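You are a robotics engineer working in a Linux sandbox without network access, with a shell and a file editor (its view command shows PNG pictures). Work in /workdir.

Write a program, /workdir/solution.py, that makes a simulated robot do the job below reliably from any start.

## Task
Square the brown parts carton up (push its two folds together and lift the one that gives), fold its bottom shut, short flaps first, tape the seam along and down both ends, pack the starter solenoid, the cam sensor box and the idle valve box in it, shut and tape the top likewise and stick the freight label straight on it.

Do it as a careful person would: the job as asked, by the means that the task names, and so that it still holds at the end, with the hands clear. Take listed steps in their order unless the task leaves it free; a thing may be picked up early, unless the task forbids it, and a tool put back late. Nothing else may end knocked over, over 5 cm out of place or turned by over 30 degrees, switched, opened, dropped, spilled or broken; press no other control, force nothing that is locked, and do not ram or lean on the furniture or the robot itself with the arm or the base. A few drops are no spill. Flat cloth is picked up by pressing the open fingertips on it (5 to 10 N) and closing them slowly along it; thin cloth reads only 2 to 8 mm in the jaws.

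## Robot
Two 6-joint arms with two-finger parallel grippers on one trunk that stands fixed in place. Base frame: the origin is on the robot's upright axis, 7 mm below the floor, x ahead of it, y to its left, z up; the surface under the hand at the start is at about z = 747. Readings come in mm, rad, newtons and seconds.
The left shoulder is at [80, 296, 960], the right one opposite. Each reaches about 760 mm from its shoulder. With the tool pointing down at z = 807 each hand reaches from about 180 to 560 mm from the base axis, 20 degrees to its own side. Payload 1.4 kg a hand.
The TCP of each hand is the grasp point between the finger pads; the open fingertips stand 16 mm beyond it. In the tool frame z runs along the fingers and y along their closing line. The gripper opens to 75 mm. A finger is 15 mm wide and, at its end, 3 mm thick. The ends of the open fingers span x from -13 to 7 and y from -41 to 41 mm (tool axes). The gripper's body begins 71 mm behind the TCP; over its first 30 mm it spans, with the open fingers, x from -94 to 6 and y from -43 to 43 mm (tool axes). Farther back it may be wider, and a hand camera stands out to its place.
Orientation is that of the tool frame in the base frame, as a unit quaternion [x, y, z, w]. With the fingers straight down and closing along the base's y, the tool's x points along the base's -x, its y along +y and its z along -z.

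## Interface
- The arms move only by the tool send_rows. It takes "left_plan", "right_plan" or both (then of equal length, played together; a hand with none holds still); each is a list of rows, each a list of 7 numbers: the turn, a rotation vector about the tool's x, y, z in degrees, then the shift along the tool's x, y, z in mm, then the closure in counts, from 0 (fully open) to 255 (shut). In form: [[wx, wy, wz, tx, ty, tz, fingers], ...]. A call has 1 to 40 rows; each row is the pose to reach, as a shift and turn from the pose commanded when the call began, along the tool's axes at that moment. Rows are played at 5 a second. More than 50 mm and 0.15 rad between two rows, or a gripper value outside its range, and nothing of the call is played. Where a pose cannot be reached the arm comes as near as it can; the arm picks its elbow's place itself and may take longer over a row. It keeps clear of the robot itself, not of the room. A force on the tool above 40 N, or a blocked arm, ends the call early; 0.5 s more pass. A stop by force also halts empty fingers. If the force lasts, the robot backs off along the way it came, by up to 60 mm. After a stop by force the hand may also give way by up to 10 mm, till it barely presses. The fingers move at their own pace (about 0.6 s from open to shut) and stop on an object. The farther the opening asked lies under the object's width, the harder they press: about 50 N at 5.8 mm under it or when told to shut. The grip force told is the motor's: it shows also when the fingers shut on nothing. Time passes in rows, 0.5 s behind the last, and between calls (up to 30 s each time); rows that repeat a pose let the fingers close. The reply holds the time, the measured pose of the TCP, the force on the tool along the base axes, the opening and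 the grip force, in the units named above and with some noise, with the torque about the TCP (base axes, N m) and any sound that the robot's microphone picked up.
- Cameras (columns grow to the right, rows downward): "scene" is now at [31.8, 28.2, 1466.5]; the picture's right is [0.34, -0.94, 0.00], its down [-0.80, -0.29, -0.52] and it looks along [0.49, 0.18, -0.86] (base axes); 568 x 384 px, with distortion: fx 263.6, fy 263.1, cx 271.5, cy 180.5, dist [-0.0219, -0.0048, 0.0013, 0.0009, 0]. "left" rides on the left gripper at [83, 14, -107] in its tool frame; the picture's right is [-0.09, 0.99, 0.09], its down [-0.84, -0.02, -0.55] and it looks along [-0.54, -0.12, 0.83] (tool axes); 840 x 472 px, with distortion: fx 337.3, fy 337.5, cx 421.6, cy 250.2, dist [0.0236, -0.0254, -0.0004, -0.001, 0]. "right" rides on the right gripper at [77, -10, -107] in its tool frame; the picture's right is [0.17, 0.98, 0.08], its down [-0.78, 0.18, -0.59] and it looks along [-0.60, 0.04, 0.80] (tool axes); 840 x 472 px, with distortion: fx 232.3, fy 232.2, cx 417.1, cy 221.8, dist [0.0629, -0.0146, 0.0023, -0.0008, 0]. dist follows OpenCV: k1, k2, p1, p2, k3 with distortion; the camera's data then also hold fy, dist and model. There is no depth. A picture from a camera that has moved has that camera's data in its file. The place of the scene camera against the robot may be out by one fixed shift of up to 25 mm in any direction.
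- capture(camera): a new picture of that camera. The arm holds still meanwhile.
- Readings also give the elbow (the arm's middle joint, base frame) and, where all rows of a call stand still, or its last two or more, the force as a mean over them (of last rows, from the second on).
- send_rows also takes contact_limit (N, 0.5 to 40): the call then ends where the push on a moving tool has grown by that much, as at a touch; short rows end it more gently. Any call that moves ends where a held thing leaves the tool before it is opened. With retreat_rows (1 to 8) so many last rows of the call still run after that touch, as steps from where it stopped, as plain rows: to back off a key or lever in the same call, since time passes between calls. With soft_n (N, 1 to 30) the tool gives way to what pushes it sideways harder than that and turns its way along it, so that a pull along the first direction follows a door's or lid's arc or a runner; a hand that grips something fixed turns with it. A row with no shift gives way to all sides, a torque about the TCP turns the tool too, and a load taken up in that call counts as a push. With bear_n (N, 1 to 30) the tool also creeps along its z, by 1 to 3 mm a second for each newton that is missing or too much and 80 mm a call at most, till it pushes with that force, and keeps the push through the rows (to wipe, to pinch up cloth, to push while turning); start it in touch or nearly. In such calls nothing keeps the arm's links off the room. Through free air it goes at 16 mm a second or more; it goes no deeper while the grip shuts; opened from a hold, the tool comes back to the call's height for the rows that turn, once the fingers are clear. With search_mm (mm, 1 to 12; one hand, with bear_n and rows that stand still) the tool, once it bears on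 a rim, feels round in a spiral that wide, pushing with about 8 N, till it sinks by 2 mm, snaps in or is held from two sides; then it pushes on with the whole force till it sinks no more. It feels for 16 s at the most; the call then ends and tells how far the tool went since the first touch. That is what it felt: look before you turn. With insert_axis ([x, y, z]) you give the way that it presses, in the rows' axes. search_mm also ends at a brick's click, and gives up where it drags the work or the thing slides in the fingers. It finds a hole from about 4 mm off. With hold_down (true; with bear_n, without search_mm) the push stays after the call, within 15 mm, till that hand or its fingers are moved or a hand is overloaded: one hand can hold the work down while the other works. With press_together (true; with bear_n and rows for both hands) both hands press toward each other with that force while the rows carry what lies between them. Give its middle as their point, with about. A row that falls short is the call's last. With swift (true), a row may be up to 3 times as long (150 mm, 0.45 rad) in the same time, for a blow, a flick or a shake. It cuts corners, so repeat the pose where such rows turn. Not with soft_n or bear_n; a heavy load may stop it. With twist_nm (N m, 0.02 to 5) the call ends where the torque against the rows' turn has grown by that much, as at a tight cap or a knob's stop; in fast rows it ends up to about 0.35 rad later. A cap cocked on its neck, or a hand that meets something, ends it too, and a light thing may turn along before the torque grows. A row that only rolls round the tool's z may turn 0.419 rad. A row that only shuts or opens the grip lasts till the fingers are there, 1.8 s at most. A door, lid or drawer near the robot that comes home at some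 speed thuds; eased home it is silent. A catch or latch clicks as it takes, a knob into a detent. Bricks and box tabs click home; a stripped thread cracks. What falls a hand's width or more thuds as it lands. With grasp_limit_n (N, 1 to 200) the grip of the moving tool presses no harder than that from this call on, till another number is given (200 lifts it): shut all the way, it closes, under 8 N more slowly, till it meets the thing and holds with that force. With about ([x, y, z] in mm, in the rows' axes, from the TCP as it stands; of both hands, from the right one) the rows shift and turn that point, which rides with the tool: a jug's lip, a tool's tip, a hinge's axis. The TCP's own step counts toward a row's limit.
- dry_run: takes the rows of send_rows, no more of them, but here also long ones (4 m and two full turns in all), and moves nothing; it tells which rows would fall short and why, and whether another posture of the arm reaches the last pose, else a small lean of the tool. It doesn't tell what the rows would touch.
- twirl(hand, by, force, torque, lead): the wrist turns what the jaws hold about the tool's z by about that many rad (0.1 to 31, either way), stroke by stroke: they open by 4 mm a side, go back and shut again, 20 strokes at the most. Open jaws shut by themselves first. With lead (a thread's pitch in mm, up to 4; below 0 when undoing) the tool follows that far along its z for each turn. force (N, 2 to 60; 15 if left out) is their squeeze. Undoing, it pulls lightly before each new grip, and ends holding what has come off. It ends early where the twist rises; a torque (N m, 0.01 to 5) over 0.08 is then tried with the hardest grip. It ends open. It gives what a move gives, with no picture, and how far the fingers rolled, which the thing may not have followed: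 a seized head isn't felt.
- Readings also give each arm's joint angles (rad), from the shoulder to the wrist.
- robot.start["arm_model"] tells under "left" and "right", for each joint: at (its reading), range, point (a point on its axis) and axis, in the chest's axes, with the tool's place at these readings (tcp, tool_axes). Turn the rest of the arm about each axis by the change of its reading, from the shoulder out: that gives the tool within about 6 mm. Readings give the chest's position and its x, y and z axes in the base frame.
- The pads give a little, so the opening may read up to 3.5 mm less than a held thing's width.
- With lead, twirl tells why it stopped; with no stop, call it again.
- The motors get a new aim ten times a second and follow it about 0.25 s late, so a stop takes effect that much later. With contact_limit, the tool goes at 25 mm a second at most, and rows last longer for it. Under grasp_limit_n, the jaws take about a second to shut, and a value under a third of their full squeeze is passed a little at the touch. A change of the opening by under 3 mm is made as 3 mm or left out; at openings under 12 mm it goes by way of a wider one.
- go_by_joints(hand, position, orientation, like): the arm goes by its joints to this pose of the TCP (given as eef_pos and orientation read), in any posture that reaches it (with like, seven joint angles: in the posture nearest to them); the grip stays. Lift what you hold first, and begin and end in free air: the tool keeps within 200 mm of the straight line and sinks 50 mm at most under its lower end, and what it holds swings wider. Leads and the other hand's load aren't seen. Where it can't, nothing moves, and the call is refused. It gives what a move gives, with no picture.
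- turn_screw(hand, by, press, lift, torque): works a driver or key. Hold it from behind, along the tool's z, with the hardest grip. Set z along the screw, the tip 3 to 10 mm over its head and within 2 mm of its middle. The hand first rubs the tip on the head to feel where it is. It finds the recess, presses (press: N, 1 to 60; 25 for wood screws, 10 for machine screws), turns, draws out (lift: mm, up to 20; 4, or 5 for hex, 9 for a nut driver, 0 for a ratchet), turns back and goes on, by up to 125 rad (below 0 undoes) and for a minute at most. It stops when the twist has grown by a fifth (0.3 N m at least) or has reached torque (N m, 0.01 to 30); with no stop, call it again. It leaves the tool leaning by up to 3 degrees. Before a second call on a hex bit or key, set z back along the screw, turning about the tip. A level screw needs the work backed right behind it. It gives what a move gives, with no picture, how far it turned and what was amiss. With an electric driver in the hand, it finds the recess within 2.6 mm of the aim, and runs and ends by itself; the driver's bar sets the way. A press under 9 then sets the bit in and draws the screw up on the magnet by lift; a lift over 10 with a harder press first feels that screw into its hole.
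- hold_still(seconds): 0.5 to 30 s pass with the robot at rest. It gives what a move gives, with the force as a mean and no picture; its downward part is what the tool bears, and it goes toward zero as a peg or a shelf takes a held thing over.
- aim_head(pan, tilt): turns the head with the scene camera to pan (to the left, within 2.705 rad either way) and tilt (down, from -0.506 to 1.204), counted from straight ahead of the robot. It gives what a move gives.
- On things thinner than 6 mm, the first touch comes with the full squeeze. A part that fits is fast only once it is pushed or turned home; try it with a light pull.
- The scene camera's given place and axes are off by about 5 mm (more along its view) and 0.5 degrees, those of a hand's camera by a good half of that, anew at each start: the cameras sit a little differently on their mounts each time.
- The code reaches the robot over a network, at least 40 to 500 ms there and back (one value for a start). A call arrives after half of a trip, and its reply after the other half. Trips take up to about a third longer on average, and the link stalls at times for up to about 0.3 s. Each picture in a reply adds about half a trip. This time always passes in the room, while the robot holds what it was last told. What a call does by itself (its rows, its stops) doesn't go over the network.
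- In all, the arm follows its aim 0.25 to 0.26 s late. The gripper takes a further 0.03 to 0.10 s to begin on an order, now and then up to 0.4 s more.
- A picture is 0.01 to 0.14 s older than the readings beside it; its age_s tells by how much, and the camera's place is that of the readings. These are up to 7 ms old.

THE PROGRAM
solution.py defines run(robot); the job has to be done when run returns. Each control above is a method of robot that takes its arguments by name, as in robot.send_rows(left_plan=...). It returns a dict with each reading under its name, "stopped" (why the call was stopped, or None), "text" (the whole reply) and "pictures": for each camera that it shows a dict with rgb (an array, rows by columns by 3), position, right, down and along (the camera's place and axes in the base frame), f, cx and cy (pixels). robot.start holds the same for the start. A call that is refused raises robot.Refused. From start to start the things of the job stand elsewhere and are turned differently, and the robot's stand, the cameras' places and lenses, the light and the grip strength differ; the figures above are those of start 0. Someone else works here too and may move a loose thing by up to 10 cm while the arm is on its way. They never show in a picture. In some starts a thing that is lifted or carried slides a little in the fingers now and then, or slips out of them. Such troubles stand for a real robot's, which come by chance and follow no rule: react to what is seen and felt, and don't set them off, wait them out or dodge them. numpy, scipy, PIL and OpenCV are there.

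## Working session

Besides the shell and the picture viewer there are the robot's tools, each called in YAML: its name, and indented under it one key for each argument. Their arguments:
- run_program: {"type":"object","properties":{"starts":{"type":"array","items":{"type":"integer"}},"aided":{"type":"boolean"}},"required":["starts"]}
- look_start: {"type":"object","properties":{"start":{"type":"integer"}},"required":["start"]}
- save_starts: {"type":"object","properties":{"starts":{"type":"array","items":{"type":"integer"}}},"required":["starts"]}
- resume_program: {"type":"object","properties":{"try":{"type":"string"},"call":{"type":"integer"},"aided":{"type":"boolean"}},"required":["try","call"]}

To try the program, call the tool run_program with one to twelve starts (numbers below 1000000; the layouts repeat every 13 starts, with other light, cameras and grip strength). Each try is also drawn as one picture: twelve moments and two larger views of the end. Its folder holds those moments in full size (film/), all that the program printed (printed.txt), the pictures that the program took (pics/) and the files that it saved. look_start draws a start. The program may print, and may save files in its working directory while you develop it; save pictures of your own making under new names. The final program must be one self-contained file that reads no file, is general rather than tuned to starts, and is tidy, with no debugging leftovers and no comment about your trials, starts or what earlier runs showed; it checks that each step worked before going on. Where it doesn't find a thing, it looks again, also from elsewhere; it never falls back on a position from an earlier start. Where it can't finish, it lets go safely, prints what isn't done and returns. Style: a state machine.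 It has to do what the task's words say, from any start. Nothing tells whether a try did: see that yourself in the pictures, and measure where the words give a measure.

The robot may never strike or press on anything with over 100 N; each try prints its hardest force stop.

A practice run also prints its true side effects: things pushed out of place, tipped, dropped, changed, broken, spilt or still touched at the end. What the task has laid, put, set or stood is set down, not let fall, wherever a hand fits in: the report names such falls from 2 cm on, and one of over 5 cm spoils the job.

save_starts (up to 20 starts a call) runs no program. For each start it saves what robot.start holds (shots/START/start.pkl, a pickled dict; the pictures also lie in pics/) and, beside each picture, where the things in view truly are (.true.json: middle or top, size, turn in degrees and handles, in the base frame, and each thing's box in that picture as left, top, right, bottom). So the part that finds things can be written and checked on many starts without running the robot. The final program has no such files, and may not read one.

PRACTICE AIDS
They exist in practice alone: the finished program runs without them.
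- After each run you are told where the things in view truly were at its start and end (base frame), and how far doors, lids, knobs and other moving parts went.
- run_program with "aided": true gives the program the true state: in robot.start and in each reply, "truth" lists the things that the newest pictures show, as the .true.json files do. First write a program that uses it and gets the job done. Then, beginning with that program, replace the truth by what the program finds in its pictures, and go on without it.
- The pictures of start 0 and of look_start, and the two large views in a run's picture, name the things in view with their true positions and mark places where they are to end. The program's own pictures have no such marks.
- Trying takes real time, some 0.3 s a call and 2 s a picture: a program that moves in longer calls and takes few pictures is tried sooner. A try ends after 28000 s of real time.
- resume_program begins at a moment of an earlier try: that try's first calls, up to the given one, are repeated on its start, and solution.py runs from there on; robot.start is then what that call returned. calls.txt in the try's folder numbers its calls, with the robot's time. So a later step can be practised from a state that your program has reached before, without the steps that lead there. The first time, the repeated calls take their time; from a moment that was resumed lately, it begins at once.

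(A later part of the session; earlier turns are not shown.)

```bash
cd /workdir && cat src/plan.py src/fold.py
```

```text
OTHER = {"left": "right", "right": "left"}
ASIDE = (rot(UP, np.arange(0, 360, 2))[:, None] @ rot(Y, (0, 15, 30, 50)) @ X).reshape(-1, 3).T


def fixtures(table):
    """The bench, the robot's own shelf and mast, and the room on the left in which the rack stands, as boxes."""
    return {"bench": [(pose([600, 0, table - 100]), (1200, 2400, 200))],
            "robot": [(pose([-50, 0, 800]), (400, 824, 204)), (pose([-20, 0, 1200]), (140, 140, 700))],
            "rack": [(pose([0, 760, 1000]), (960, 400, 2000)), (pose([0, 660, 1000]), (270, 400, 2000))]}


def tool_balls(arm, width=None):
    return np.vstack([hand_balls(75 * (1 - arm.grip / 255) if width is None else width), arm.held])


def clearance(rig, hand, q, skip=(), width=None):
    """How far the arm, at each of the postures q, stays from the room and from the other arm."""
    arm, other = rig.arms[hand], rig.arms[OTHER[hand]]
    balls = arm_balls(arm, q, tool_balls(arm, width))
    gap = box_gap(balls, [box for name, boxes in rig.room.items() if name not in skip for box in boxes])
    if "arm" in skip:
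        return gap
    return np.minimum(gap, ball_gap(balls, arm_balls(other, rig.joints(other.hand), tool_balls(other))))


def leeway(rig, hand, ways, skip=(), width=None):
    """For each way (a series of tool poses) the least room to spare: mm of clearance, or 0.01 rad in a joint."""
    q, margin = rig.arms[hand].joints(ways)
    spare = 100 * margin.min(-1)
    good = np.flatnonzero(spare > 0)
    for part in np.array_split(good, 1 + len(good) * q.shape[1] // 1500):
        if len(part):
            spare[part] = np.minimum(spare[part], clearance(rig, hand, q[part], skip, width).min(-1))
    return spare


def handiest(rig, ways, width, room, complaint, liking=0.0, hands=HANDS, skip=("carton", "arm")):
    """The hand and the way that leave most room, no way counting for more than its own `room`."""
    spare = np.array([np.minimum(leeway(rig, hand, ways, skip, width), room) for hand in hands])
    if spare.max() <= 0:
        raise Failed(complaint)
    hand, way = np.unravel_index(np.argmax(np.where(spare > 0, spare + liking, -1e9)), spare.shape)
    return hands[hand], ways[way]


def swept(rig, hand, ways, width):
    """The balls of an arm along each of these ways."""
    return arm_balls(rig.arms[hand], rig.arms[hand].joints(ways)[0], hand_balls(width))


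def route(rig, hand, goal, skip, width):
    """Postures that lead the arm to `goal` clear of the room: straight if it can, else by one or two detours."""
    start, chance = rig.joints(hand), np.random.default_rng(0)
    ends = clearance(rig, hand, np.array([start, goal]), skip, width)

    def clear(q, berth):
        wanted = np.minimum(ends[0] - 3 + berth * np.abs(q - start).max(1), ends[1] - 3 + berth * np.abs(q - goal).max(1))
        return clearance(rig, hand, q, skip, width) >= np.minimum(wanted, berth)

    def free(a, b, berth):
        q = np.linspace(a, b, 8 + int(25 * np.abs(b - a).max()))
        return clear(q[3::5], berth).all() and clear(q, berth).all()

    def length(*way):
        return np.linalg.norm(np.diff([start, *way, goal], axis=0), axis=1).sum()

    for berth, count in ((22, 150), (20, 500), (14, 500), (8, 800)):
        if free(start, goal, berth):
            return [goal]
        stops = start + chance.choice([0, 0.3, 0.5, 0.7, 1, 0, 1], (count, 1)) * (goal - start)
        stops += chance.uniform(0.1, 0.8, (count, 1)) * (0.6 * chance.normal(size=(count, 6)) - vec(0, 1, 0, 0, 0, 0))
        stops = np.clip(stops, JOINT_LO + 0.15, JOINT_HI - 0.15)
        firsts, lasts = [], []
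        for q in sorted(stops[clear(stops, berth)], key=length):
            first, last = free(start, q, berth), free(q, goal, berth)
            if first and last:
                return [q, goal]
            firsts, lasts = firsts + [q] * int(first), lasts + [q] * int(last)
        pairs = [(a, b) for a in firsts for b in lasts]
        for a, b in sorted((pairs[k] for k in chance.permutation(len(pairs))[:600]), key=lambda pair: length(*pair)):
            if free(a, b, berth):
                return [a, b, goal]
    raise Failed(f"the {hand} arm finds no clear way")


def travel(rig, hand, goal, grip=None, skip=(), rest=1):
    """Takes a hand through free air to a tool pose or a posture."""
    arm = rig.arms[hand]
    if goal.ndim == 2:
        goal, margin = arm.joints(goal)
        if margin < -0.03:
            raise Failed(f"a pose is out of the {hand} hand's reach")
    grip = arm.grip if grip is None else grip
    way = route(rig, hand, goal, skip, 75 * (1 - grip / 255))
    rig.swing(rest=rest, grips={hand: grip}, **{hand: way})


def park(rig, *hands):
    for hand in hands or HANDS:
        if np.abs(rig.joints(hand) - PARK[hand]).max() > 0.1:
            travel(rig, hand, PARK[hand])


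def footing(rig, boxes, skip=("carton",)):
    """How far these boxes, as one body, stay beside or above everything on the bench."""
    own = (corners(boxes) @ ASIDE).max(0)
    return min(((corners([box]) @ ASIDE).min(0) - own).max()
               for name, others in rig.room.items() if name not in ("bench", *skip) for box in others)


def roomiest(choices, rooms, enough):
    """The first choice for which all that rooms(choice) yields is enough, or else the best; and its room."""
    best = (-np.inf, None)
    for choice in choices:
        least = np.inf
        for room in rooms(choice):
            least = min(least, room)
            if least <= best[0]:
                break
        else:
            best = (least, choice)
        if best[0] >= enough:
            break
    return best[1], best[0]


def places_round(middle, *offsets):
    """All sums of a middle (x, y, yaw) and its three lists of offsets, the nearest first."""
    steps = np.stack(np.meshgrid(*offsets), -1).reshape(-1, 3)
    return middle + steps[np.argsort(np.linalg.norm(steps * [1, 1, 2.5], axis=1), kind="stable")]


def attitudes(direction, spread, step=12.0, rolls=20):
    """Tool attitudes, at every roll, whose fingers point within `spread` degrees of a direction."""
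    R = frame(direction, np.cross(direction, [0.31, 0.17, 0.9]) + 1e-3 * Y)
    leans = [rot(rot(UP, a) @ X, lean) for lean in np.arange(0, spread + 1e-6, step)
             for a in np.linspace(0, 360, max(1, round(360 * sind(lean) / step)), endpoint=False)]
    return (R @ np.array(leans)[:, None] @ rot(UP, np.arange(0, 360, rolls))).reshape(-1, 3, 3)


def back_off(rig, hand):
    """Draws a hand out of wherever it is, by the first way that the arm can go."""
    T, homeward = rig.tool(hand), unit((fk(hand, PARK[hand]) - rig.tool(hand))[:3, 3])
    for first in (-45 * T[:3, 2], 30 * UP, 30 * homeward):
        for then in (50 * UP, 25 * UP + 25 * homeward, 0 * UP):
            way = np.array([T, pose(first) @ T, pose(first + then) @ T])
            if rig.margin(hand, way).min() > -0.02 and first[2] > -5:
                return rig.move(speed=80, **{hand: list(way)})
TIP, RIDGE, BACK = vec(-1, 0, 16), vec(-53, 0, -27), pose(-45 * UP)
BOTTOM, TOP = 1, -1
SHORT_SIDES, LONG_SIDES = (0, 2), (1, 3)
# The angle between the walls and the push on the folds, as the carton is squared up and its creases are broken.
SQUARING = ((2, 4), (6, 6), (6, 24), (10, 22), (15, 18), (22, 13), (30, 9), (45, 6), (60, 5), (75, 4), (90, 4), (100, 4),
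            (110, 4))


def behind_tips():
    balls = hand_balls(0.0)
    return balls[balls[:, 2] < -5]


def front_of(carton):
    """The x, y and yaw of the wall on which the carton lies."""
    return vec(*wall(carton.K, 3, carton.square)[:2, 3], heading(carton.K[:3, 0]))


def opened(rig, front, square):
    return Carton(lying(rig.table, *front, square), square)


def fold_push(rig, front, hand, angle, force):
    """The axes of a hand's fingertips, and their push: the left stops one fold, the right lifts the one that gives."""
    F = pose([*front[:2], rig.table], rot(UP, front[2])) @ pose(-LENGTH / 2 * X)
    u, v = F[:3, 0], F[:3, 1]
    stop, fold = apply(F, [-3, 0, 3]), apply(F, [LENGTH + WIDTH * cosd(angle) + 1, 0, WIDTH * sind(angle) + 3])
    across, depth = unit(fold - stop), min(9 + 0.15 * angle, 18)
    if hand == "left":
        return pose(stop, frame(rot(v, -np.clip(angle - 70, 33, 42)) @ -UP, -u)), 0.85 * force * (across @ u) * u - 4 * UP, stop
    R = frame(rot(v, -np.clip(0.35 * (angle - 30), 0, 25)) @ -UP, -u)
    return tip_at(fold, R, (0, 3 + 0.2 * depth, -depth)), -force * across, fold


def squaring_hold(rig, front, hand):
    """The tool's pose in its fingertips' axes, leaning along the fold as the arm needs it, and the room that leaves."""
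    choices = [(aside, lean, roll) for aside in (0, -20, 20) for lean in range(-42, 43, 7) for roll in (0, 180)]
    tools = np.array([tip_at(aside * X, rot(Y, lean) @ rot(UP, roll), TIP) for aside, lean, roll in choices])
    frames = np.array([fold_push(rig, front, hand, angle, 0)[0] for angle in (2, 2, 2, 60, 100, 140, 110)])
    frames[[0, 1, -1], :3, 3] += np.outer([70, 0, 25], UP) - np.outer([9, 9, 30], SIDE[hand] * rot(UP, front[2]) @ X)
    ways = frames[None] @ tools[:, None]
    above = (moved(ways[:, 2], behind_tips()) @ vec(0, 0, 1, -1)).min(1) - frames[2, 2, 3]
    spare = np.minimum(leeway(rig, hand, ways, ("carton", "bench", "arm"), 0), np.minimum(4 * above, 22))
    best = np.argmax(spare - [0.15 * abs(aside) + 0.12 * abs(lean) for aside, lean, _ in choices])
    return tools[best], spare[best]


def squaring_rooms(rig, carton):
    """A function that yields the rooms for squaring up the flat carton somewhere else and standing it on end from there."""
    G, room = flap_pinches(Carton(np.eye(4), 86), BOTTOM)
    goals, start, clear = standing_places(rig), carton.K, min(footing(rig, carton.boxes()), 8)
    ends = {h: np.minimum(3 * room, np.max([pinch_room(rig, h, K, G) for K in goals], 0)) for h in HANDS}

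    def rooms(there):
        front = front_of(there)
        yield min(footing(rig, opened(rig, front, angle).boxes()) for angle in (2, 120, 140)) + 5
        yield footing(rig, carton.boxes(blend(start, there.K, 0.5))) - clear + 14
        yield min(on_bench(rig, *apply(there.K, reach * X)[:2]) - least for reach, least in ((-195, 20), (0, 55), (195, -30)))
        for hand in HANDS:
            yield squaring_hold(rig, front, hand)[1]
        yield max(np.minimum(end[end > 8], pinch_room(rig, h, lying(rig.table, *front, 86), G[end > 8])).max(initial=-50)
                  for h, end in ends.items()) - 4

    return rooms


def square_up(rig, carton):
    """Pushes the carton's two folds together, and on past square so that it stays open."""
    front, start = front_of(carton), max(carton.square - 15, 2)
    u, holds = rot(UP, front[2]) @ X, {h: squaring_hold(rig, front, h)[0] for h in HANDS}

    def keys(hand, stages):
        return [pushing(T @ holds[hand], *push) for T, *push in (fold_push(rig, front, hand, *stage) for stage in stages)]

    first = {h: pose(-9 * SIDE[h] * u) @ keys(h, [(start, 0)])[0][0] for h in HANDS}
    front[:2] -= 9 * u[:2]
    travel(rig, "left", pose(70 * UP) @ first["left"], SHUT, rest=0)
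    reach_for_carton(rig, "right", pose(70 * UP) @ first["right"], SHUT)
    rig.move(rest=0, **{h: pose(14 * UP) @ T for h, T in first.items()})
    rig.move(speed=35, left=[first["left"], pushing(first["left"], -3 * UP)], right=first["right"])
    rig.move(speed=80, **{h: keys(h, [stage for stage in SQUARING if stage[0] >= start]) for h in HANDS})
    carton.become(rig, opened(rig, front, SQUARING[-1][0]))
    rig.move(rest=0, left=pose(25 * (UP - u)) @ rig.aim("left"))
    park(rig, "left")
    rig.move(speed=80, rest=15, right=keys("right", ((125, 4), (140, 4))))
    rig.move(speed=80, right=keys("right", [(angle, 0) for angle in range(140, 60, -15)]))
    carton.become(rig, opened(rig, front, 86))


def drag_plan(rig, carton, goal):
    """The room, and each hand's way, for sliding the flat or shut carton by its top, the fingertips clear of a tape."""
    top = corners(carton.boxes())[:, 2].max() - 3
    ends = [pose([*K[:2, 3], top], rot(UP, heading(K[:3, 0]))) for K in (carton.K, goal)]
    level = np.array([pose(lift * UP) @ blend(*ends, s) for s, lift in ((0, 35), (0, 0), (0.5, 0), (1, 0), (1, 35))])
    spots = patch(0, 0, 0, 320, 160, 80) if carton.square < 45 else patch(0, 0, 0, 190, 126, 95)
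    R = attitudes(-UP, 45, 15, 30)
    tools = tip_at(spots[:, None], R, TIP).reshape(-1, 4, 4)
    ways, firsts, spots = level[None] @ tools[:, None], len(R) * np.arange(len(spots)), np.repeat(spots, len(R), 0)
    upright = np.minimum(4 * (moved(tools, behind_tips()) @ vec(0, 0, 1, -1)).min(1) + 6, -55 * tools[:, 2, 2] - 30)
    spare = {hand: np.minimum(leeway(rig, hand, ways, ("carton", "arm", "bench"), 0), upright) for hand in HANDS}
    a, b = ((np.argsort(-spare[hand].reshape(-1, len(R)), 1)[:, :5] + firsts[:, None]).ravel() for hand in HANDS)
    right = swept(rig, "right", ways[b, 1:4], 0)
    gap = np.array([ball_gap(left, right).min(1) for left in swept(rig, "left", ways[a, 1:4], 0)])
    span = np.linalg.norm(spots[a, None] - spots[b], axis=2) - 0.3 * np.linalg.norm(spots[a, None] + spots[b], axis=2)
    room = np.minimum(np.minimum(spare["left"][a, None], spare["right"][b]), np.minimum(gap - 20, span / 8 - 6))
    i, j = np.unravel_index(room.argmax(), room.shape)
    return room.max(), {"left": ways[a[i]], "right": ways[b[j]]}


def drag(rig, carton, goal, down=5.0):
    """Slides the flat or shut carton over the bench, as far toward the goal as the hands reach."""
    for share in (1, 0.6, 0.3):
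        K = blend(carton.K, goal, share)
        room, ways = drag_plan(rig, carton, K)
        if room > 3:
            break
    else:
        raise Failed("the carton's top is out of reach")
    keys = {}
    for hand, (_, *way, _) in ways.items():
        run = apply(way[-1], TIP) - apply(way[0], TIP)
        force = 0.36 * down * run / max(np.linalg.norm(run), 8) - down * UP
        keys[hand] = [way[0], pushing(way[0], -down * UP)] + [pushing(T, force, apply(T, TIP)) for T in way]
    travel(rig, "left", ways["left"][0], SHUT, rest=0)
    reach_for_carton(rig, "right", ways["right"][0], SHUT)
    rig.move(speed=80, rest=2, **keys)
    rig.move(speed=80, **{hand: list(way[-2:]) for hand, way in ways.items()})
    carton.become(rig, carton.at(K))


def flap_pinches(carton, end, sides=range(4)):
    """Tool poses, in the carton's axes, that pinch a flap by its free edge, and the room that each leaves."""
    G = np.array([hinge(np.eye(4), side, end, carton.square) @ turn(Y, -carton.flaps(end)[side])
                  @ pose([0, s * ((WIDTH, LENGTH)[side % 2] / 2 - 34), FLAP - 14], rot(X, lean) @ frame(-UP, face * X))
                  for side in sides for s in np.linspace(-1, 1, 7) for lean in range(-60, 61, 10) for face in (1, -1)])
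    room = box_gap(moved(np.stack([G, G @ BACK], 1), hand_balls(40)), carton.boxes(np.eye(4))).min(1)
    return G[room > 3], room[room > 3]


def pinch_room(rig, hand, K, G):
    return leeway(rig, hand, np.stack([K @ G @ BACK, K @ G, pose(45 * UP) @ K @ G], 1), ("carton", "arm"), 40)


def pinch(rig, hand, T):
    reach_for_carton(rig, hand, T @ BACK, closure(40))
    rig.move(speed=80, **{hand: T})
    rig.grip(**{hand: SHUT})
    if not 1.2 < rig.opening(hand) < 9:
        raise Failed("the fingers missed a flap")


def unpinch(rig, hand, width):
    if rig.arms[hand].load.any():
        rig.move(**{hand: rig.aim(hand)})
    rig.grip(**{hand: closure(width)})
    rig.move(**{hand: rig.aim(hand) @ BACK})


def standing_places(rig):
    """Poses of the carton standing bottom up, clear of the things."""
    def at(x, y, yaw):
        return pose([x, y, rig.table + HEIGHT / 2 + FLAP], rot(UP, yaw))

    def rooms(place):
        return footing(rig, carton_boxes(at(*place))) - 15, on_bench(rig, *place[:2]) - 110

    return [at(*roomiest(places_round(vec(440, -110, yaw), (0, 15, 30), (0, -20, -40), 0), rooms, 15)[0])
            for yaw in (90, 105, 120, 135)]


def carry(rig, carton, *goals):
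    """Pinches a bottom flap that is not yet folded and sets the carton down at the handiest of the goals."""
    G, room = flap_pinches(carton, BOTTOM, np.flatnonzero(carton.bottom < 15))
    best = (0,)
    for hand in HANDS:
        first = np.minimum(pinch_room(rig, hand, carton.K, G), 3 * room)
        for goal in goals:
            both = np.minimum(first, pinch_room(rig, hand, goal, G))
            best = max(best, (both.max(), hand, goal, G[np.argmax(both)]), key=lambda b: b[0])
    if not best[0]:
        raise Failed("no flap of the carton is within reach")
    _, hand, goal, G = best
    arm, up = rig.arms[hand], pose((25 if carton.K[2, 2] > 0.5 else 45) * UP)
    pinch(rig, hand, carton.K @ G)
    arm.take(outline_balls(carton.boxes(inv(G)), 5.0), seat=carton.K @ G)
    rig.move(**{hand: up @ carton.K @ G})
    travel(rig, hand, up @ goal @ G, skip=("carton",))
    rig.move(speed=60, rest=2, **{hand: goal @ G})
    arm.take()
    carton.become(rig, carton.at(goal))
    unpinch(rig, hand, 40)


def without_flap(carton, end, side):
    angles = [None if s == side else a for s, a in enumerate(carton.flaps(end))]
    return carton_boxes(carton.K, *((angles, carton.top) if end == BOTTOM else (carton.bottom, angles)))


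def rest_angle(fold):
    """The angle to which a flap springs back."""
    return 0.6 * fold - 6


def crease_ways(carton, end, side, angles):
    """Tool poses that pinch a flap, twist the carton square and fold the flap through those angles; their room."""
    half = (WIDTH / 2 - 44, LENGTH / 2 - 19)[side % 2]
    places = np.array([pose([0, s, FLAP - 12], rot(X, lean) @ frame(-UP, face * X)) for face in (1, -1)
                       for s in np.linspace(-half, half, 7) for lean in range(-90, 91, 10)])
    start = carton.flaps(end)[side]
    stages = [(carton.square, start)] + [(89, max(angle, start)) for angle in angles]
    ways = np.array([hinge(carton.K, side, end, w) @ turn(Y, -a) for w, a in stages])[None] @ places[:, None]
    own = box_gap(moved(ways[:, 1:], hand_balls(14)), without_flap(carton, end, side)).min(1)
    return ways, np.minimum(own, box_gap(moved(ways[:, 0], hand_balls(40)), carton.boxes()))


def bend_plan(rig, carton, end, side):
    """The room, the hand, the angle and the way for breaking a flap's crease."""
    best = (-np.inf,)
    for fold in ((54, 46), (78, 70, 62))[side % 2]:
        ways, own = crease_ways(carton, end, side, np.linspace(0, fold, 4))
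        for hand in HANDS:
            spare = np.minimum(leeway(rig, hand, ways, ("carton", "arm"), 14), 3 * own)
            spare = np.minimum(spare, 100 * rig.margin(hand, ways[:, [0, 3]] @ BACK).min(1) + 8)
            best = max(best, (spare.max(), hand, fold, ways[np.argmax(spare)]), key=lambda b: b[0])
        if best[0] > 12:
            break
    return best


def bend(rig, carton, end, side):
    """Pinches a flap, twists the carton square by it, and breaks its crease."""
    room, hand, fold, way = bend_plan(rig, carton, end, side)
    if room <= 0:
        raise Failed("a flap is out of reach")
    pinch(rig, hand, way[0])
    press = (2.8, 5.0)[side % 2]
    rig.move(speed=90, rest=2, **{hand: [pushing(T, -share * press * UP, carton.K[:3, 3])
                                         for T, share in zip(way[1:], (0.35, 0.75, 0.95, 1))]})
    if apart(rig.tool(hand), way[-1]) > 45:
        rig.move(speed=90, **{hand: list(way[:0:-1])})
        unpinch(rig, hand, 40)
        raise Failed("something keeps a flap from folding")
    rig.move(speed=120, **{hand: [way[3], blend(way[2], way[3], 0.6)]})
    carton.square = max(carton.square, 88.0)
    carton.become(rig, carton.folded(end, side, rest_angle(fold)))
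    unpinch(rig, hand, 20)


def steady(rig, carton, hand, other_balls):
    """Holds the empty carton down by an unfolded bottom flap, clear of the other arm's balls. False if there is no room."""
    G, room = flap_pinches(carton, BOTTOM, np.flatnonzero(carton.bottom < 15))
    room = np.minimum(pinch_room(rig, hand, carton.K, G), np.minimum(3 * room, 25))
    G, room = carton.K @ G[room > 0], room[room > 0]
    room = np.minimum(room, [ball_gap(balls, other_balls) - 20 for balls in swept(rig, hand, G, 40)])
    if room.max(initial=0) < 3:
        return False
    T = G[np.argmax(room - 0.03 * np.linalg.norm((G - carton.K)[:, :2, 3], axis=1))]
    pinch(rig, hand, T)
    rig.move(speed=80, rest=0, **{hand: pushing(T, -6 * UP)})
    return True


def tuck(rig, carton, side, reach=48.0):
    """Pushes a bent short bottom flap down with one open finger; the jaws then over-fold it, so that it stays."""
    H, start = hinge(carton.K, side, BOTTOM, carton.square), carton.bottom[side]
    angles = np.r_[start - 22, np.linspace(start, 135, 7)]
    tips = np.array([apply(turn(Y, -a), [3, 0, reach]) for a in angles])
    tips = np.vstack([tips[0] + 45 * UP, tips])
    R = np.array([rot(X, lean) @ frame(-UP, face * X) for lean in range(-30, 31, 6) for face in (1, -1)])
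    tools = np.concatenate([tip_at(s * Y + 39 * X, R, TIP) for s in range(-50, 51, 10)])
    ways = H @ pose(tips)[None] @ tools[:, None]
    own = box_gap(moved(ways, hand_balls(75)), without_flap(carton, BOTTOM, side)).min(1)
    hand, way = handiest(rig, ways, 75, 3 * own, "a short flap is out of reach")
    steadied = steady(rig, carton, OTHER[hand], swept(rig, hand, way[::2], 75).reshape(-1, 4))
    reach_for_carton(rig, hand, way[0], OPEN)
    rig.move(speed=70, rest=2, **{hand: [pushing(T, -np.interp(a - start, (0, 30), (0, 5)) * UP, apply(H, tip))
                                         for T, a, tip in zip(way[1:], angles, tips[1:])]})
    for width in (55, 38, 24):
        depth = math.sqrt(reach ** 2 - min(width - 7, 34) ** 2)
        T = pose(H[:3, :3] @ (vec(3 - width / 2, 0, -depth) - tips[-1] - 39 * X)) @ way[-1]
        with suppress(Slipped):
            rig.move(speed=60, rest=2, grips={hand: closure(width)}, **{hand: pushing(T, -3 * UP)})
    resisted = (rig.tool(hand) - T)[2, 3] > -2.5
    rig.move(speed=70, grips={hand: closure(50)}, **{hand: [way[-1], way[-3], pose(70 * UP) @ way[-3]]})
    if resisted:
        carton.become(rig, carton.folded(BOTTOM, side, rest_angle(157)))
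    park(rig, hand)
    if steadied:
        unpinch(rig, OTHER[hand], 40)
    if not resisted:
        raise Failed("a short flap has not gone in")


def ridge_tools(yaws):
    """Tool poses that lay the sloped edge of the shut fingers level along y, its middle at the origin."""
    return np.array([tip_at(np.zeros(3), rot(UP, way + yaw) @ rot(X, lean) @ rot(Y, 47) @ frame(-UP, Y), RIDGE)
                     for way in (90, -90) for yaw in yaws for lean in range(-30, 31, 10)])


def press_shut(rig, carton, end):
    """Lays the fingers' edge across both bent long flaps and presses them shut, which leaves them half shut."""
    angles, S = carton.flaps(end)[1::2], seam(carton)
    edges = [apply(inv(S) @ hinge(carton.K, side, end) @ turn(Y, -a), FLAP * UP) for side, a in zip(LONG_SIDES, angles)]
    middle, height = np.mean(edges, 0)[1], np.max(edges, 0)[2]
    tools = np.concatenate([pose(along * X) @ ridge_tools((-8, 0, 8)) for along in (0, -30, 30, -60, 60)])
    stages = ((middle, height + 25), (middle, height - 3), (middle, height - 20), (0, 2), (0, height + 25))
    ways = S @ pose([(0, *stage) for stage in stages])[None] @ tools[:, None]
    hand, (above, *way, away) = handiest(rig, ways, 0.0, 22, "the long flaps are out of reach",
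                                         -0.05 * np.abs(tools[:, 0, 3]) - 10 * np.abs(tools[:, 0, 2]))
    reach_for_carton(rig, hand, above, SHUT)
    rig.move(speed=70, rest=2, **{hand: [pushing(T, -press * UP, apply(T, RIDGE)) for T, press in zip(way, (0, 8, 12))]})
    shut = (rig.tool(hand) - way[-1])[2, 3] < 20
    rig.move(speed=90, **{hand: [way[-1], away]})
    if not shut:
        raise Failed("the long flaps do not shut")
    carton.flaps(end)[1::2] = rest_angle(89)
    carton.become(rig, carton)


def push_down(rig, carton, end, side):
    """Pushes a bent flap down with the shut fingertips: a long one till it is shut, a short one on to the parts."""
    H, start = hinge(carton.K, side, end), carton.flaps(end)[side]
    fold, reach, press = ((114, 56, 4), (89, 62, 6.5))[side % 2]
    angles, direction = np.r_[start - 24, np.linspace(start, fold, 6)], unit(-UP - 0.3 * H[:3, 0])
    tips = pose([apply(H @ turn(Y, -a), [2, 0, reach]) for a in angles])
    ways = tips[None] @ tip_at(np.zeros(3), attitudes(direction, 40, 10, 20), TIP)[:, None]
    own = np.min([box_gap(moved(ways[:, k], behind_tips()), carton.folded(end, side, max(a, start)).boxes())
                  for k, a in enumerate(angles)], 0)
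    ways = np.concatenate([pose(40 * UP) @ ways[:, :1], ways, pose(60 * UP) @ ways[:, 2:3]], 1)
    hand, (above, *way, away) = handiest(rig, ways, 0.0, np.minimum(3 * own + 6, 25), "a flap is out of reach",
                                         5 * ways[:, 0, :3, 2] @ direction)
    reach_for_carton(rig, hand, above, SHUT)
    rig.move(speed=70, rest=2, **{hand: [pushing(T, -np.interp(a - start, (0, 30), (0, press)) * UP)
                                         for T, a in zip(way, angles)]})
    rig.move(speed=90, **{hand: [way[-1], way[-3], away]})
    carton.become(rig, carton.folded(end, side, rest_angle(fold)))
```

```bash
cd /workdir && cat src/turn.py src/pack.py src/top.py src/label.py
```

```text
def clamp_way(rig, hand, Ks, rolls, point):
    """Tool poses that keep the fingertips at a point of a long wall while the carton rolls through the poses Ks.

    The fingers stay nearly level, as they hold best so, and may slant anew at each step: dynamic programming finds
    the series that leaves the arm most room. Gives that room, too."""
    out = SIDE[hand] * np.sign(Ks[0][1, 1]) * Y
    faces = np.array([pose(apply(K, point + (WIDTH / 2 + CARD + 2) * out), rot(UP, heading(K[:3, :3] @ out))) for K in Ks])
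    faces = np.concatenate([faces[:1] @ pose(18 * X), faces, faces[-1:] @ pose(18 * X)])
    rolls = SIDE[hand] * np.r_[rolls[0], rolls, rolls[-1]]
    R = attitudes(-X, 33, 8, 15).reshape(-1, 24, 3, 3)
    R = R[np.abs(R[:, 0, 2, 2]) < 0.22]
    change = np.linalg.norm(R[:, None, 0, :, 2] - R[:, 0, :, 2], axis=2)
    change = np.where(change > 0.2, 1e9, 0.1 * change ** 2)
    R = np.swapaxes(R, 0, 1)[:, None] @ rot(UP, -rolls)[:, None]
    tools = faces[:, None] @ tip_at(np.zeros(3), R, TIP)
    spare = leeway(rig, hand, tools.reshape(-1, 1, 4, 4), ("carton", "arm"), 0.0).reshape(tools.shape[:3])
    cost = np.exp(-np.clip(spare, -30, 25) / 5) + 0.01 * R[..., 0, 2]
    total, before = cost[:, 0], []
    for k in range(1, len(rolls)):
        steps = total[:, None] + change
        before.append(steps.argmin(2))
        total = steps.min(2) + cost[:, k]
    start, last = np.unravel_index(total.argmin(), total.shape)
    path = [last]
    for came_from in before[::-1]:
        path.insert(0, came_from[start, path[0]])
    steps = np.arange(len(rolls))
    return tools[start, steps, path], spare[start, steps, path].min()


def roll_plan(rig, carton, angle):
    """How the carton is raised, rolled about its cross axis and set down: its poses, the hands', their room."""
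    points = corners(carton.boxes(np.eye(4)))
    axis, Ks = carton.K[:3, 1] * np.sign(carton.K[1, 1]), []
    point = vec(0, 0, -30) - 8 * np.sign(angle) * np.cross(axis, UP) @ carton.K[:3, :3]
    shares = np.r_[0, np.linspace(0, 1, 1 + abs(angle) // 18), 1]
    for share, rise in zip(shares, [0] + [14] * (len(shares) - 2) + [-4]):
        R = rot(axis, share * angle) @ carton.K[:3, :3]
        Ks.append(pose([*carton.K[:2, 3], rig.table + rise - (points @ R[2]).min()], R))
    found = {h: clamp_way(rig, h, Ks, 0.9 * angle * shares, point) for h in HANDS}
    return Ks, {h: way for h, (way, _) in found.items()}, min(room for _, room in found.values())


def roll_over(rig, carton, Ks, ways, force=6.0):
    """Takes the carton between the fingertips and leads it through the poses Ks."""
    travel(rig, "left", ways["left"][0], SHUT, rest=0)
    reach_for_carton(rig, "right", ways["right"][0], SHUT)
    keys = {h: [pushing(T, -force * SIDE[h] * np.sign(K[1, 1]) * K[:3, 1] + 1.3 * (0 < k < len(Ks) - 1) * UP, apply(T, TIP))
                for k, (T, K) in enumerate(zip(ways[h][1:], Ks))] for h in HANDS}
    rig.move(speed=70, **{h: [ways[h][1], keys[h][0]] for h in HANDS})
    rig.move(speed=110, **{h: keys[h][1:] for h in HANDS})
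    rig.move(speed=50, **{h: list(ways[h][-2:]) for h in HANDS})
    carton.become(rig, carton.at(pose(4 * UP) @ Ks[-1]))


def roll_choices(rig, carton):
    """The roll that brings the carton's top up with most room: its poses, the hands' poses, and the room."""
    axis = carton.K[:3, 1] * np.sign(carton.K[1, 1])
    angles = [angle for angle in (90, -90, 180, -180) if (rot(axis, angle) @ carton.K[:3, 2])[2] < -0.7]
    return max((roll_plan(rig, carton, angle) for angle in angles), key=lambda plan: plan[2])


def rolling_rooms(rig, carton, parts):
    """The rooms for turning the carton over where it stands, and for packing it there."""
    yield 100 * rig.margin("left", floor_of(rig, carton) @ pose([-36, -32, 40], rot(Y, 25) @ frame(-UP, -Y)))
    yield on_bench(rig, *carton.K[:2, 3]) - 50
    yield footing(rig, [(carton.K, (2 * (HEIGHT / 2 + FLAP + 45), WIDTH, HEIGHT + FLAP)), *carton.boxes()])
    for part in parts:
        yield box_gap(np.r_[part.P[:3, 3], 90][None], [(carton.K, (LENGTH, WIDTH, 400))])
    yield roll_choices(rig, carton)[2]
def pick_room(rig, part, P, G):
    """The room that each grasp leaves at the part's place P, and which way round the part is best taken for it."""
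    rooms = [leeway(rig, "left", np.stack([T @ G, pose(85 * UP) @ T @ G], 1), (part.name, "arm", "bench"), 75)
             for T in (P, P @ turn(UP, 180))]
    over_bench = box_gap(moved(P @ G, hand_balls(75)), rig.room["bench"])
    return np.minimum(np.max(rooms, 0), 4 * over_bench + 4), P @ turn(UP, 180 * np.argmax(rooms, 0))


def floor_of(rig, carton):
    """Axes on the floor of the upright carton, x along it toward the robot."""
    return pose([*carton.K[:2, 3], rig.table + 2 * CARD], rot(UP, heading(-np.sign(carton.K[0, 0]) * carton.K[:3, 0])))


def way_in(rig, carton, part, packed, takes):
    """A grasp that `takes` allows, the tool's poses from the part's seat up out of the carton, and their least room.

    The first two parts lie side by side at the far end, the last one before them. A beam search finds the way."""
    floor, half, chance = floor_of(rig, carton), part.size / 2, np.random.default_rng(0)
    boxes = carton_boxes(carton.K, (None,) * 4, carton.top) + [box for other in packed for box in other.boxes(other.P)]
    hand, load = hand_balls(part.size[1] + 8), part.balls() - [0, 0, 0, 3]

    def room(P, G):
        gap = box_gap(np.concatenate([moved(P @ G, hand), moved(P, load)], 1), boxes)
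        return 6 + np.minimum(np.minimum(3 * gap, 200 * rig.margin("left", P @ G) - 12), 45)

    low, high = (((-60, 34, 0, -26, 0), (-42, 48, 12, 0, 18)),
                 ((-60, -44, 0, -26, -18), (-42, -24, 26, 4, 4)),
                 ((94 - half[0], -20, -6, 6, -4), (110 - half[0], 20, 14, 32, 16)))[len(packed)]
    u, v, along, tilt, lean = chance.uniform(low, high, (3000, 5)).T
    G = part.grasp(along, -tilt)
    P = floor @ pose(np.column_stack([u, v, half[2] * cosd(lean) + half[1] * np.abs(sind(lean))]),
                     rot(UP, chance.uniform(-5, 5, len(u))) @ rot(X, lean))
    least = room(P, G)
    keep = np.argsort(-least)[:200]
    ways, G, least = P[keep, None], G[keep], np.minimum(least[keep], takes(G[keep]))
    cost = np.exp(-least / 6)
    for _ in range(14):
        keep = np.repeat(np.argsort(cost)[:25], 40)
        last, step = ways[keep, -1], chance.uniform(-1, 1, (len(keep), 5))
        P = pose(last[:, :3, 3] + step[:, :3] * [7, 5, 0] + 13.5 * UP,
                 rot(X, 4 * step[:, 2]) @ rot(Y, 5 * step[:, 3]) @ rot(UP, 2 * step[:, 4]) @ last[:, :3, :3])
        now, ahead = room(P, G[keep]), room(pose(25 * UP) @ P, G[keep])
        ways, G, least = np.concatenate([ways[keep], P[:, None]], 1), G[keep], np.minimum(least[keep], now)
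        cost = cost[keep] + np.exp(-now / 6) + 0.1 * np.exp(-ahead / 12) + 0.003 * (step ** 2).sum(1)
    best = np.argmin(cost)
    return G[best], ways[best] @ G[best], least[best]



def check_held(rig, part):
    if abs(rig.opening("left") + 2 - part.size[1]) > 8:
        raise Failed(f"the {part.name} is not in the hand as it should be")


def fetch(rig, part, G, held):
    """Takes a last look at a part, grips it with the tool at G and lifts it; it then sits in the hand as `held`."""
    P = pick_room(rig, part, part.P, G[None])[1][0]
    travel(rig, "left", pose(85 * UP) @ P @ G, OPEN, rest=3)
    way_round = inv(part.P) @ P
    part.confirm(rig, "left")
    if apart(part.P @ way_round, P) > 130:
        raise Failed(f"the {part.name} lies otherwise than it seemed to")
    P = part.P @ way_round
    rig.move(speed=80, rest=2, left=[pose(45 * UP) @ P @ G, P @ G])
    rig.grip(rows=7, options={"grasp_limit_n": part.squeeze}, left=SHUT)
    check_held(rig, part)
    part.hold(rig, "left", way_round @ held)
    rig.move(speed=100, left=pose(50 * UP) @ P @ G)
    check_held(rig, part)


def let_go(rig, hand, gap):
    """Lets what the hand holds bear on what is under it, and opens by that much."""
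    rig.arms[hand].take()
    rig.move(speed=60, rest=2, **{hand: pushing(rig.aim(hand), -0.5 * UP)})
    rig.grip(rows=3, options={"grasp_limit_n": 200}, **{hand: closure(rig.opening(hand) + gap)})


def restage(rig, part, wanted):
    """Sets a part down anew, where the grasp `wanted` can take it."""
    tilt, lean = np.reshape(np.meshgrid(range(-50, 51, 10), range(-16, 17, 8)), (2, -1))
    G, held = part.grasp(0, tilt, lean), part.grasp(0, tilt)
    taken = np.minimum(pick_room(rig, part, part.P, G)[0], 28 - np.abs(lean) - 0.1 * np.abs(tilt))

    def at(x, y, yaw):
        return pose([x, y, part.P[2, 3]], rot(UP, yaw))

    def rooms(place):
        yield footing(rig, part.boxes(at(*place)), (part.name,)) - 20
        yield on_bench(rig, *place[:2]) - 40
        yield pick_room(rig, part, at(*place), wanted[None])[0][0] - 8
        yield np.minimum(taken, pick_room(rig, part, at(*place), held)[0]).max()

    places = places_round(vec(400, 210, heading(part.P[:3, 0])), range(-120, 121, 30), range(-120, 181, 30), range(-90, 90, 30))
    place, room = roomiest(places, rooms, min(18, taken.max()))
    if room <= 0:
        raise Failed(f"the {part.name} is out of reach")
    laid, P = pick_room(rig, part, at(*place), held)
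    k = np.argmax(np.minimum(taken, laid))
    way_round = inv(part.P) @ pick_room(rig, part, part.P, G)[1][k]
    fetch(rig, part, G[k], held[k])
    travel(rig, "left", pose(40 * UP) @ P[k] @ held[k], rest=0)
    rig.move(speed=70, left=P[k] @ held[k])
    part.lay(rig, P[k] @ way_round)
    let_go(rig, "left", 30)
    rig.move(left=pose(60 * UP) @ P[k] @ held[k])


def put_in(rig, carton, part, G, way):
    """Takes a part down the way to its seat in the carton."""
    try:
        fetch(rig, part, G, G)
        travel(rig, "left", way[-1])
        rig.move(speed=70, rest=2, left=list(way[-2::-1]))
        if (rig.tool("left") - way[0])[2, 3] > 24:
            rig.move(speed=90, left=list(way[2:]))
            raise Failed(f"the {part.name} does not go down into the carton")
    except Failed:
        over_carton = (np.abs((inv(carton.K) @ rig.tool("left"))[:2, 3]) < [LENGTH / 2, WIDTH / 2]).all()
        if rig.opening("left") > 15 or not over_carton:
            raise
    P = rig.tool("left") @ inv(G)
    part.P = pose([*P[:2, 3], rig.table + 2 * CARD + part.size[2] / 2], rot(UP, heading(P[:3, 0])))
    del rig.things[part.name]
    let_go(rig, "left", 11)
    rig.move(speed=90, left=[*way[1:][way[1:, 2, 3] > rig.aim("left")[2, 3]], way[-1]])
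def sliding(K, goal, weight):
    """The force and the moment that it takes to slide a carton of that weight from K toward the goal."""
    twist = np.r_[(goal - K)[:2, 3], 75 * math.radians(wrap(heading(goal[:3, 0]) - heading(K[:3, 0])))]
    twist *= 0.25 * weight / max(np.linalg.norm(twist), 8)
    return vec(*twist[:2], 0), 0.075 * twist[2] * UP


def tow(rig, carton, goal, weight=10.0):
    """Slides the open carton by an unfolded long flap, as far toward the goal as one grip allows."""
    G, room = flap_pinches(carton, TOP, [side for side in LONG_SIDES if carton.top[side] < 15])
    best = (0,)
    for share in (1, 0.7, 0.45, 0.25):
        Ks = np.array([blend(carton.K, goal, s) for s in np.linspace(0, share, 5)])
        ways = np.concatenate([(Ks[0] @ G @ BACK)[:, None], Ks[None] @ G[:, None], (Ks[-1] @ G @ BACK)[:, None]], 1)
        for hand in HANDS:
            spare = np.minimum(np.minimum(leeway(rig, hand, ways, ("carton", "arm"), 40), 3 * room), 25)
            spare *= share * (1 - np.abs(G[:, 0, 3]) / 250)
            best = max(best, (spare.max(), hand, G[np.argmax(spare)], Ks), key=lambda b: b[0])
    if not best[0]:
        raise Failed("no long flap of the carton is within reach")
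    _, hand, G, Ks = best
    pinch(rig, hand, carton.K @ G)
    force, moment = sliding(carton.K, Ks[-1], weight)
    keys = [pushing(K @ G, force, K[:3, 3]) for K in Ks]
    rig.move(speed=80, rest=2, **{hand: [(T, load + np.r_[0, 0, 0, moment]) for T, load in keys]})
    rig.move(speed=80, **{hand: rig.tool(hand)})
    carton.become(rig, carton.at(Ks[-1]))
    unpinch(rig, hand, 40)


def latch_plan(rig, carton, side, holder):
    """How one hand lays its fingers' ridge on both short top flaps while the other folds a long flap over them."""
    H, folder = hinge(carton.K, side, TOP), OTHER[holder]
    holds = np.concatenate([H @ pose([-across, 0, -12]) @ ridge_tools(range(-24, 25, 12)) for across in (92, 104, 116)])
    holds = np.stack([pose(lift * UP) @ holds for lift in (90, 45, 0)], 1)
    flaps = carton_boxes(carton.K, (None,) * 4, [None if s in SHORT_SIDES else 35 * (s == side) for s in range(4)])
    held = np.minimum(leeway(rig, holder, holds, ("carton", "arm"), 0), 3 * box_gap(swept(rig, holder, holds, 0), flaps).min(1) + 6)
    ways, own = crease_ways(Carton(carton.K, 90, carton.bottom, (100, 0, 100, 0)), TOP, side, (0, 18, 35, 50, 64))
    folded = np.minimum(leeway(rig, folder, ways, ("carton", "arm"), 14), 3 * own)
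    a, b = np.argsort(-held)[:15], np.argsort(-folded)[:40]
    holding, folding = swept(rig, holder, holds[a], 0).reshape(len(a), 1, -1, 4), swept(rig, folder, ways[b, 3], 3)
    room = np.minimum(np.minimum(held[a, None], folded[b]), ball_gap(holding, folding[None]) - 15)
    i, j = np.unravel_index(room.argmax(), room.shape)
    return room.max(), side, holder, holds[a[i]], ways[b[j]]


def best_latch(rig, carton):
    return max((latch_plan(rig, carton, side, holder) for side in LONG_SIDES if carton.top[side] < 15 for holder in HANDS),
               key=lambda plan: plan[0])


def latching_rooms(rig, carton):
    yield footing(rig, carton.boxes())
    yield on_bench(rig, *carton.K[:2, 3]) - 60
    for side in SHORT_SIDES:
        if carton.top[side] < 15:
            yield bend_plan(rig, carton, TOP, side)[0]
    yield best_latch(rig, carton)[0]


def latch(rig, carton):
    """Catches both short top flaps under a long one."""
    room, side, holder, holds, way = best_latch(rig, carton)
    if room <= 0:
        raise Failed("the hands have no room to hold the top flaps")
    folder = OTHER[holder]
    pinch(rig, folder, way[0])
    travel(rig, holder, holds[0], SHUT, rest=0)
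    rig.move(speed=70, rest=2, **{holder: [holds[1], pushing(holds[2], -4 * UP, apply(holds[2], RIDGE))]})
    keys = [pushing(T, -press * UP, carton.K[:3, 3]) for T, press in zip(way[1:], (0, 1, 2, 3, 3))]
    rig.move(speed=80, rest=2, **{folder: keys[:3]})
    carton.top[::2] = 86
    rig.move(speed=90, **{holder: list(holds[::-1])})
    park(rig, holder)
    rig.move(speed=80, rest=2, **{folder: keys[3:]})
    rig.move(speed=120, **{folder: [way[4], way[3]]})
    carton.become(rig, carton.folded(TOP, side, rest_angle(64)))
    unpinch(rig, folder, 20)
LABEL_PITCHES, LABEL_ASIDE = (10, 20, 30, 40, 50), 31


def label_end(L, pitch):
    """The axes of the free third of a label at L when that is bent up."""
    return L @ pose(-LABEL[0] / 6 * X) @ turn(Y, pitch)


def label_rooms(rig, hand, L, G, widths):
    """For each pinch G of the label at L, the pitch that leaves most room, and that room."""
    arm, near, rooms = rig.arms[hand], rig.room["feeder"] + rig.room["carton"], []
    for pitch, width in zip(LABEL_PITCHES, widths):
        E = label_end(L, pitch)
        ways = np.stack([E @ pose(-35 * X) @ G, E @ G, pose(90 * UP) @ E @ G], 1)
        close = np.minimum(4 * box_gap(moved(E @ G, hand_balls(width)), near),
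                           1.5 * box_gap(arm_balls(arm, arm.joints(E @ G)[0], BODY_BALLS), near))
        spare = np.minimum(leeway(rig, hand, ways, ("arm", "feeder", "carton"), width), close)
        rooms.append(np.minimum(spare, 20) - 0.12 * abs(pitch - 22))
    return np.array(LABEL_PITCHES)[np.argmax(rooms, 0)], np.max(rooms, 0)


def label_plan(rig, carton, L):
    """The room, the hand, its pinch, the label's place on the carton and the pitches to take and to lay it with."""
    G = np.array([tip_at(vec(-22, -22 * sind(yaw), 0), rot(UP, yaw) @ frame(X, face * UP), TIP)
                  for yaw in range(-90, 91, 10) for face in (1, -1)])
    plans = []
    for hand in HANDS:
        take, first = label_rooms(rig, hand, L, G, np.minimum(24 + 76 * sind(LABEL_PITCHES), 75))
        for place in (seam(carton) @ pose(side * LABEL_ASIDE * Y) @ turn(UP, way) for side in (1, -1) for way in (0, 180)):
            lay, second = label_rooms(rig, hand, place, G, [4] * len(LABEL_PITCHES))
            k = np.argmax(np.minimum(first, second) + 0.1 * (first + second))
            plans.append((min(first[k], second[k]), hand, G[k], place, take[k], lay[k]))
    return max(plans, key=lambda plan: plan[0])


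def lay_label(rig, carton, feeder):
    """Peels the label off its feeder by its free end and lays it on the carton, along the seam. Gives its place."""
    room, hand, G, place, take, lay = label_plan(rig, carton, feeder.P)
    if room <= -3:
        raise Failed("the label is out of reach")
    arm, ahead = rig.arms[hand], place[:3, 0]
    travel(rig, hand, label_end(feeder.P, take) @ pose(-35 * X) @ G, closure(24 + 76 * sind(take)))
    feeder.confirm(rig, "scene")
    T = label_end(feeder.P, take) @ G
    rig.move(speed=50, rest=2, **{hand: T})
    rig.grip(**{hand: SHUT})
    rig.move(speed=60, **{hand: pose(90 * UP) @ T})
    T = label_end(place, lay) @ G
    arm.take(moved(inv(G), outline_balls([(turn(Y, 18) @ pose(38 * X), (76, 76, 4))])))
    travel(rig, hand, pose(90 * UP) @ T)
    arm.take()
    if feeder.presence(*feeder.map_in(rig, rig.look())) > 0.6 * feeder.plainness:
        raise Failed("the label has stayed on the feeder")
    rig.move(speed=45, rest=2, **{hand: [pose(60 * UP + 24 * ahead) @ T, pose(30 * UP + 8 * ahead) @ T, T]})
    rig.grip(**{hand: closure(14)})
    rig.move(speed=40, **{hand: [pose(-30 * ahead) @ T, pose(40 * UP - 45 * ahead) @ T]})
    return place


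def rub_label(rig, place):
    """Presses the label on all over with the shut fingertips."""
    points, R = apply(place, [[x, y, 0] for x in (38, 0, -38) for y in (-22, 0, 22)]), attitudes(-UP, 60, 12, 20)
    ways = pose(points)[None] @ tip_at(np.zeros(3), R, TIP)[:, None]
    room = 4 * (moved(ways[:, 0], behind_tips()) @ vec(0, 0, 1, -1) - place[2, 3]).min(1) + 12
    hand, way = handiest(rig, ways, 0.0, np.minimum(room, 22), "the label cannot be reached", -10 * R[:, 2, 2])
    up = pose(20 * UP)
    travel(rig, hand, up @ way[0], SHUT, rest=0)
    rig.move(speed=90, **{hand: [key for T in way for key in (up @ T, T, *[pushing(T, -10 * UP)] * 3, T, up @ T)]})
```

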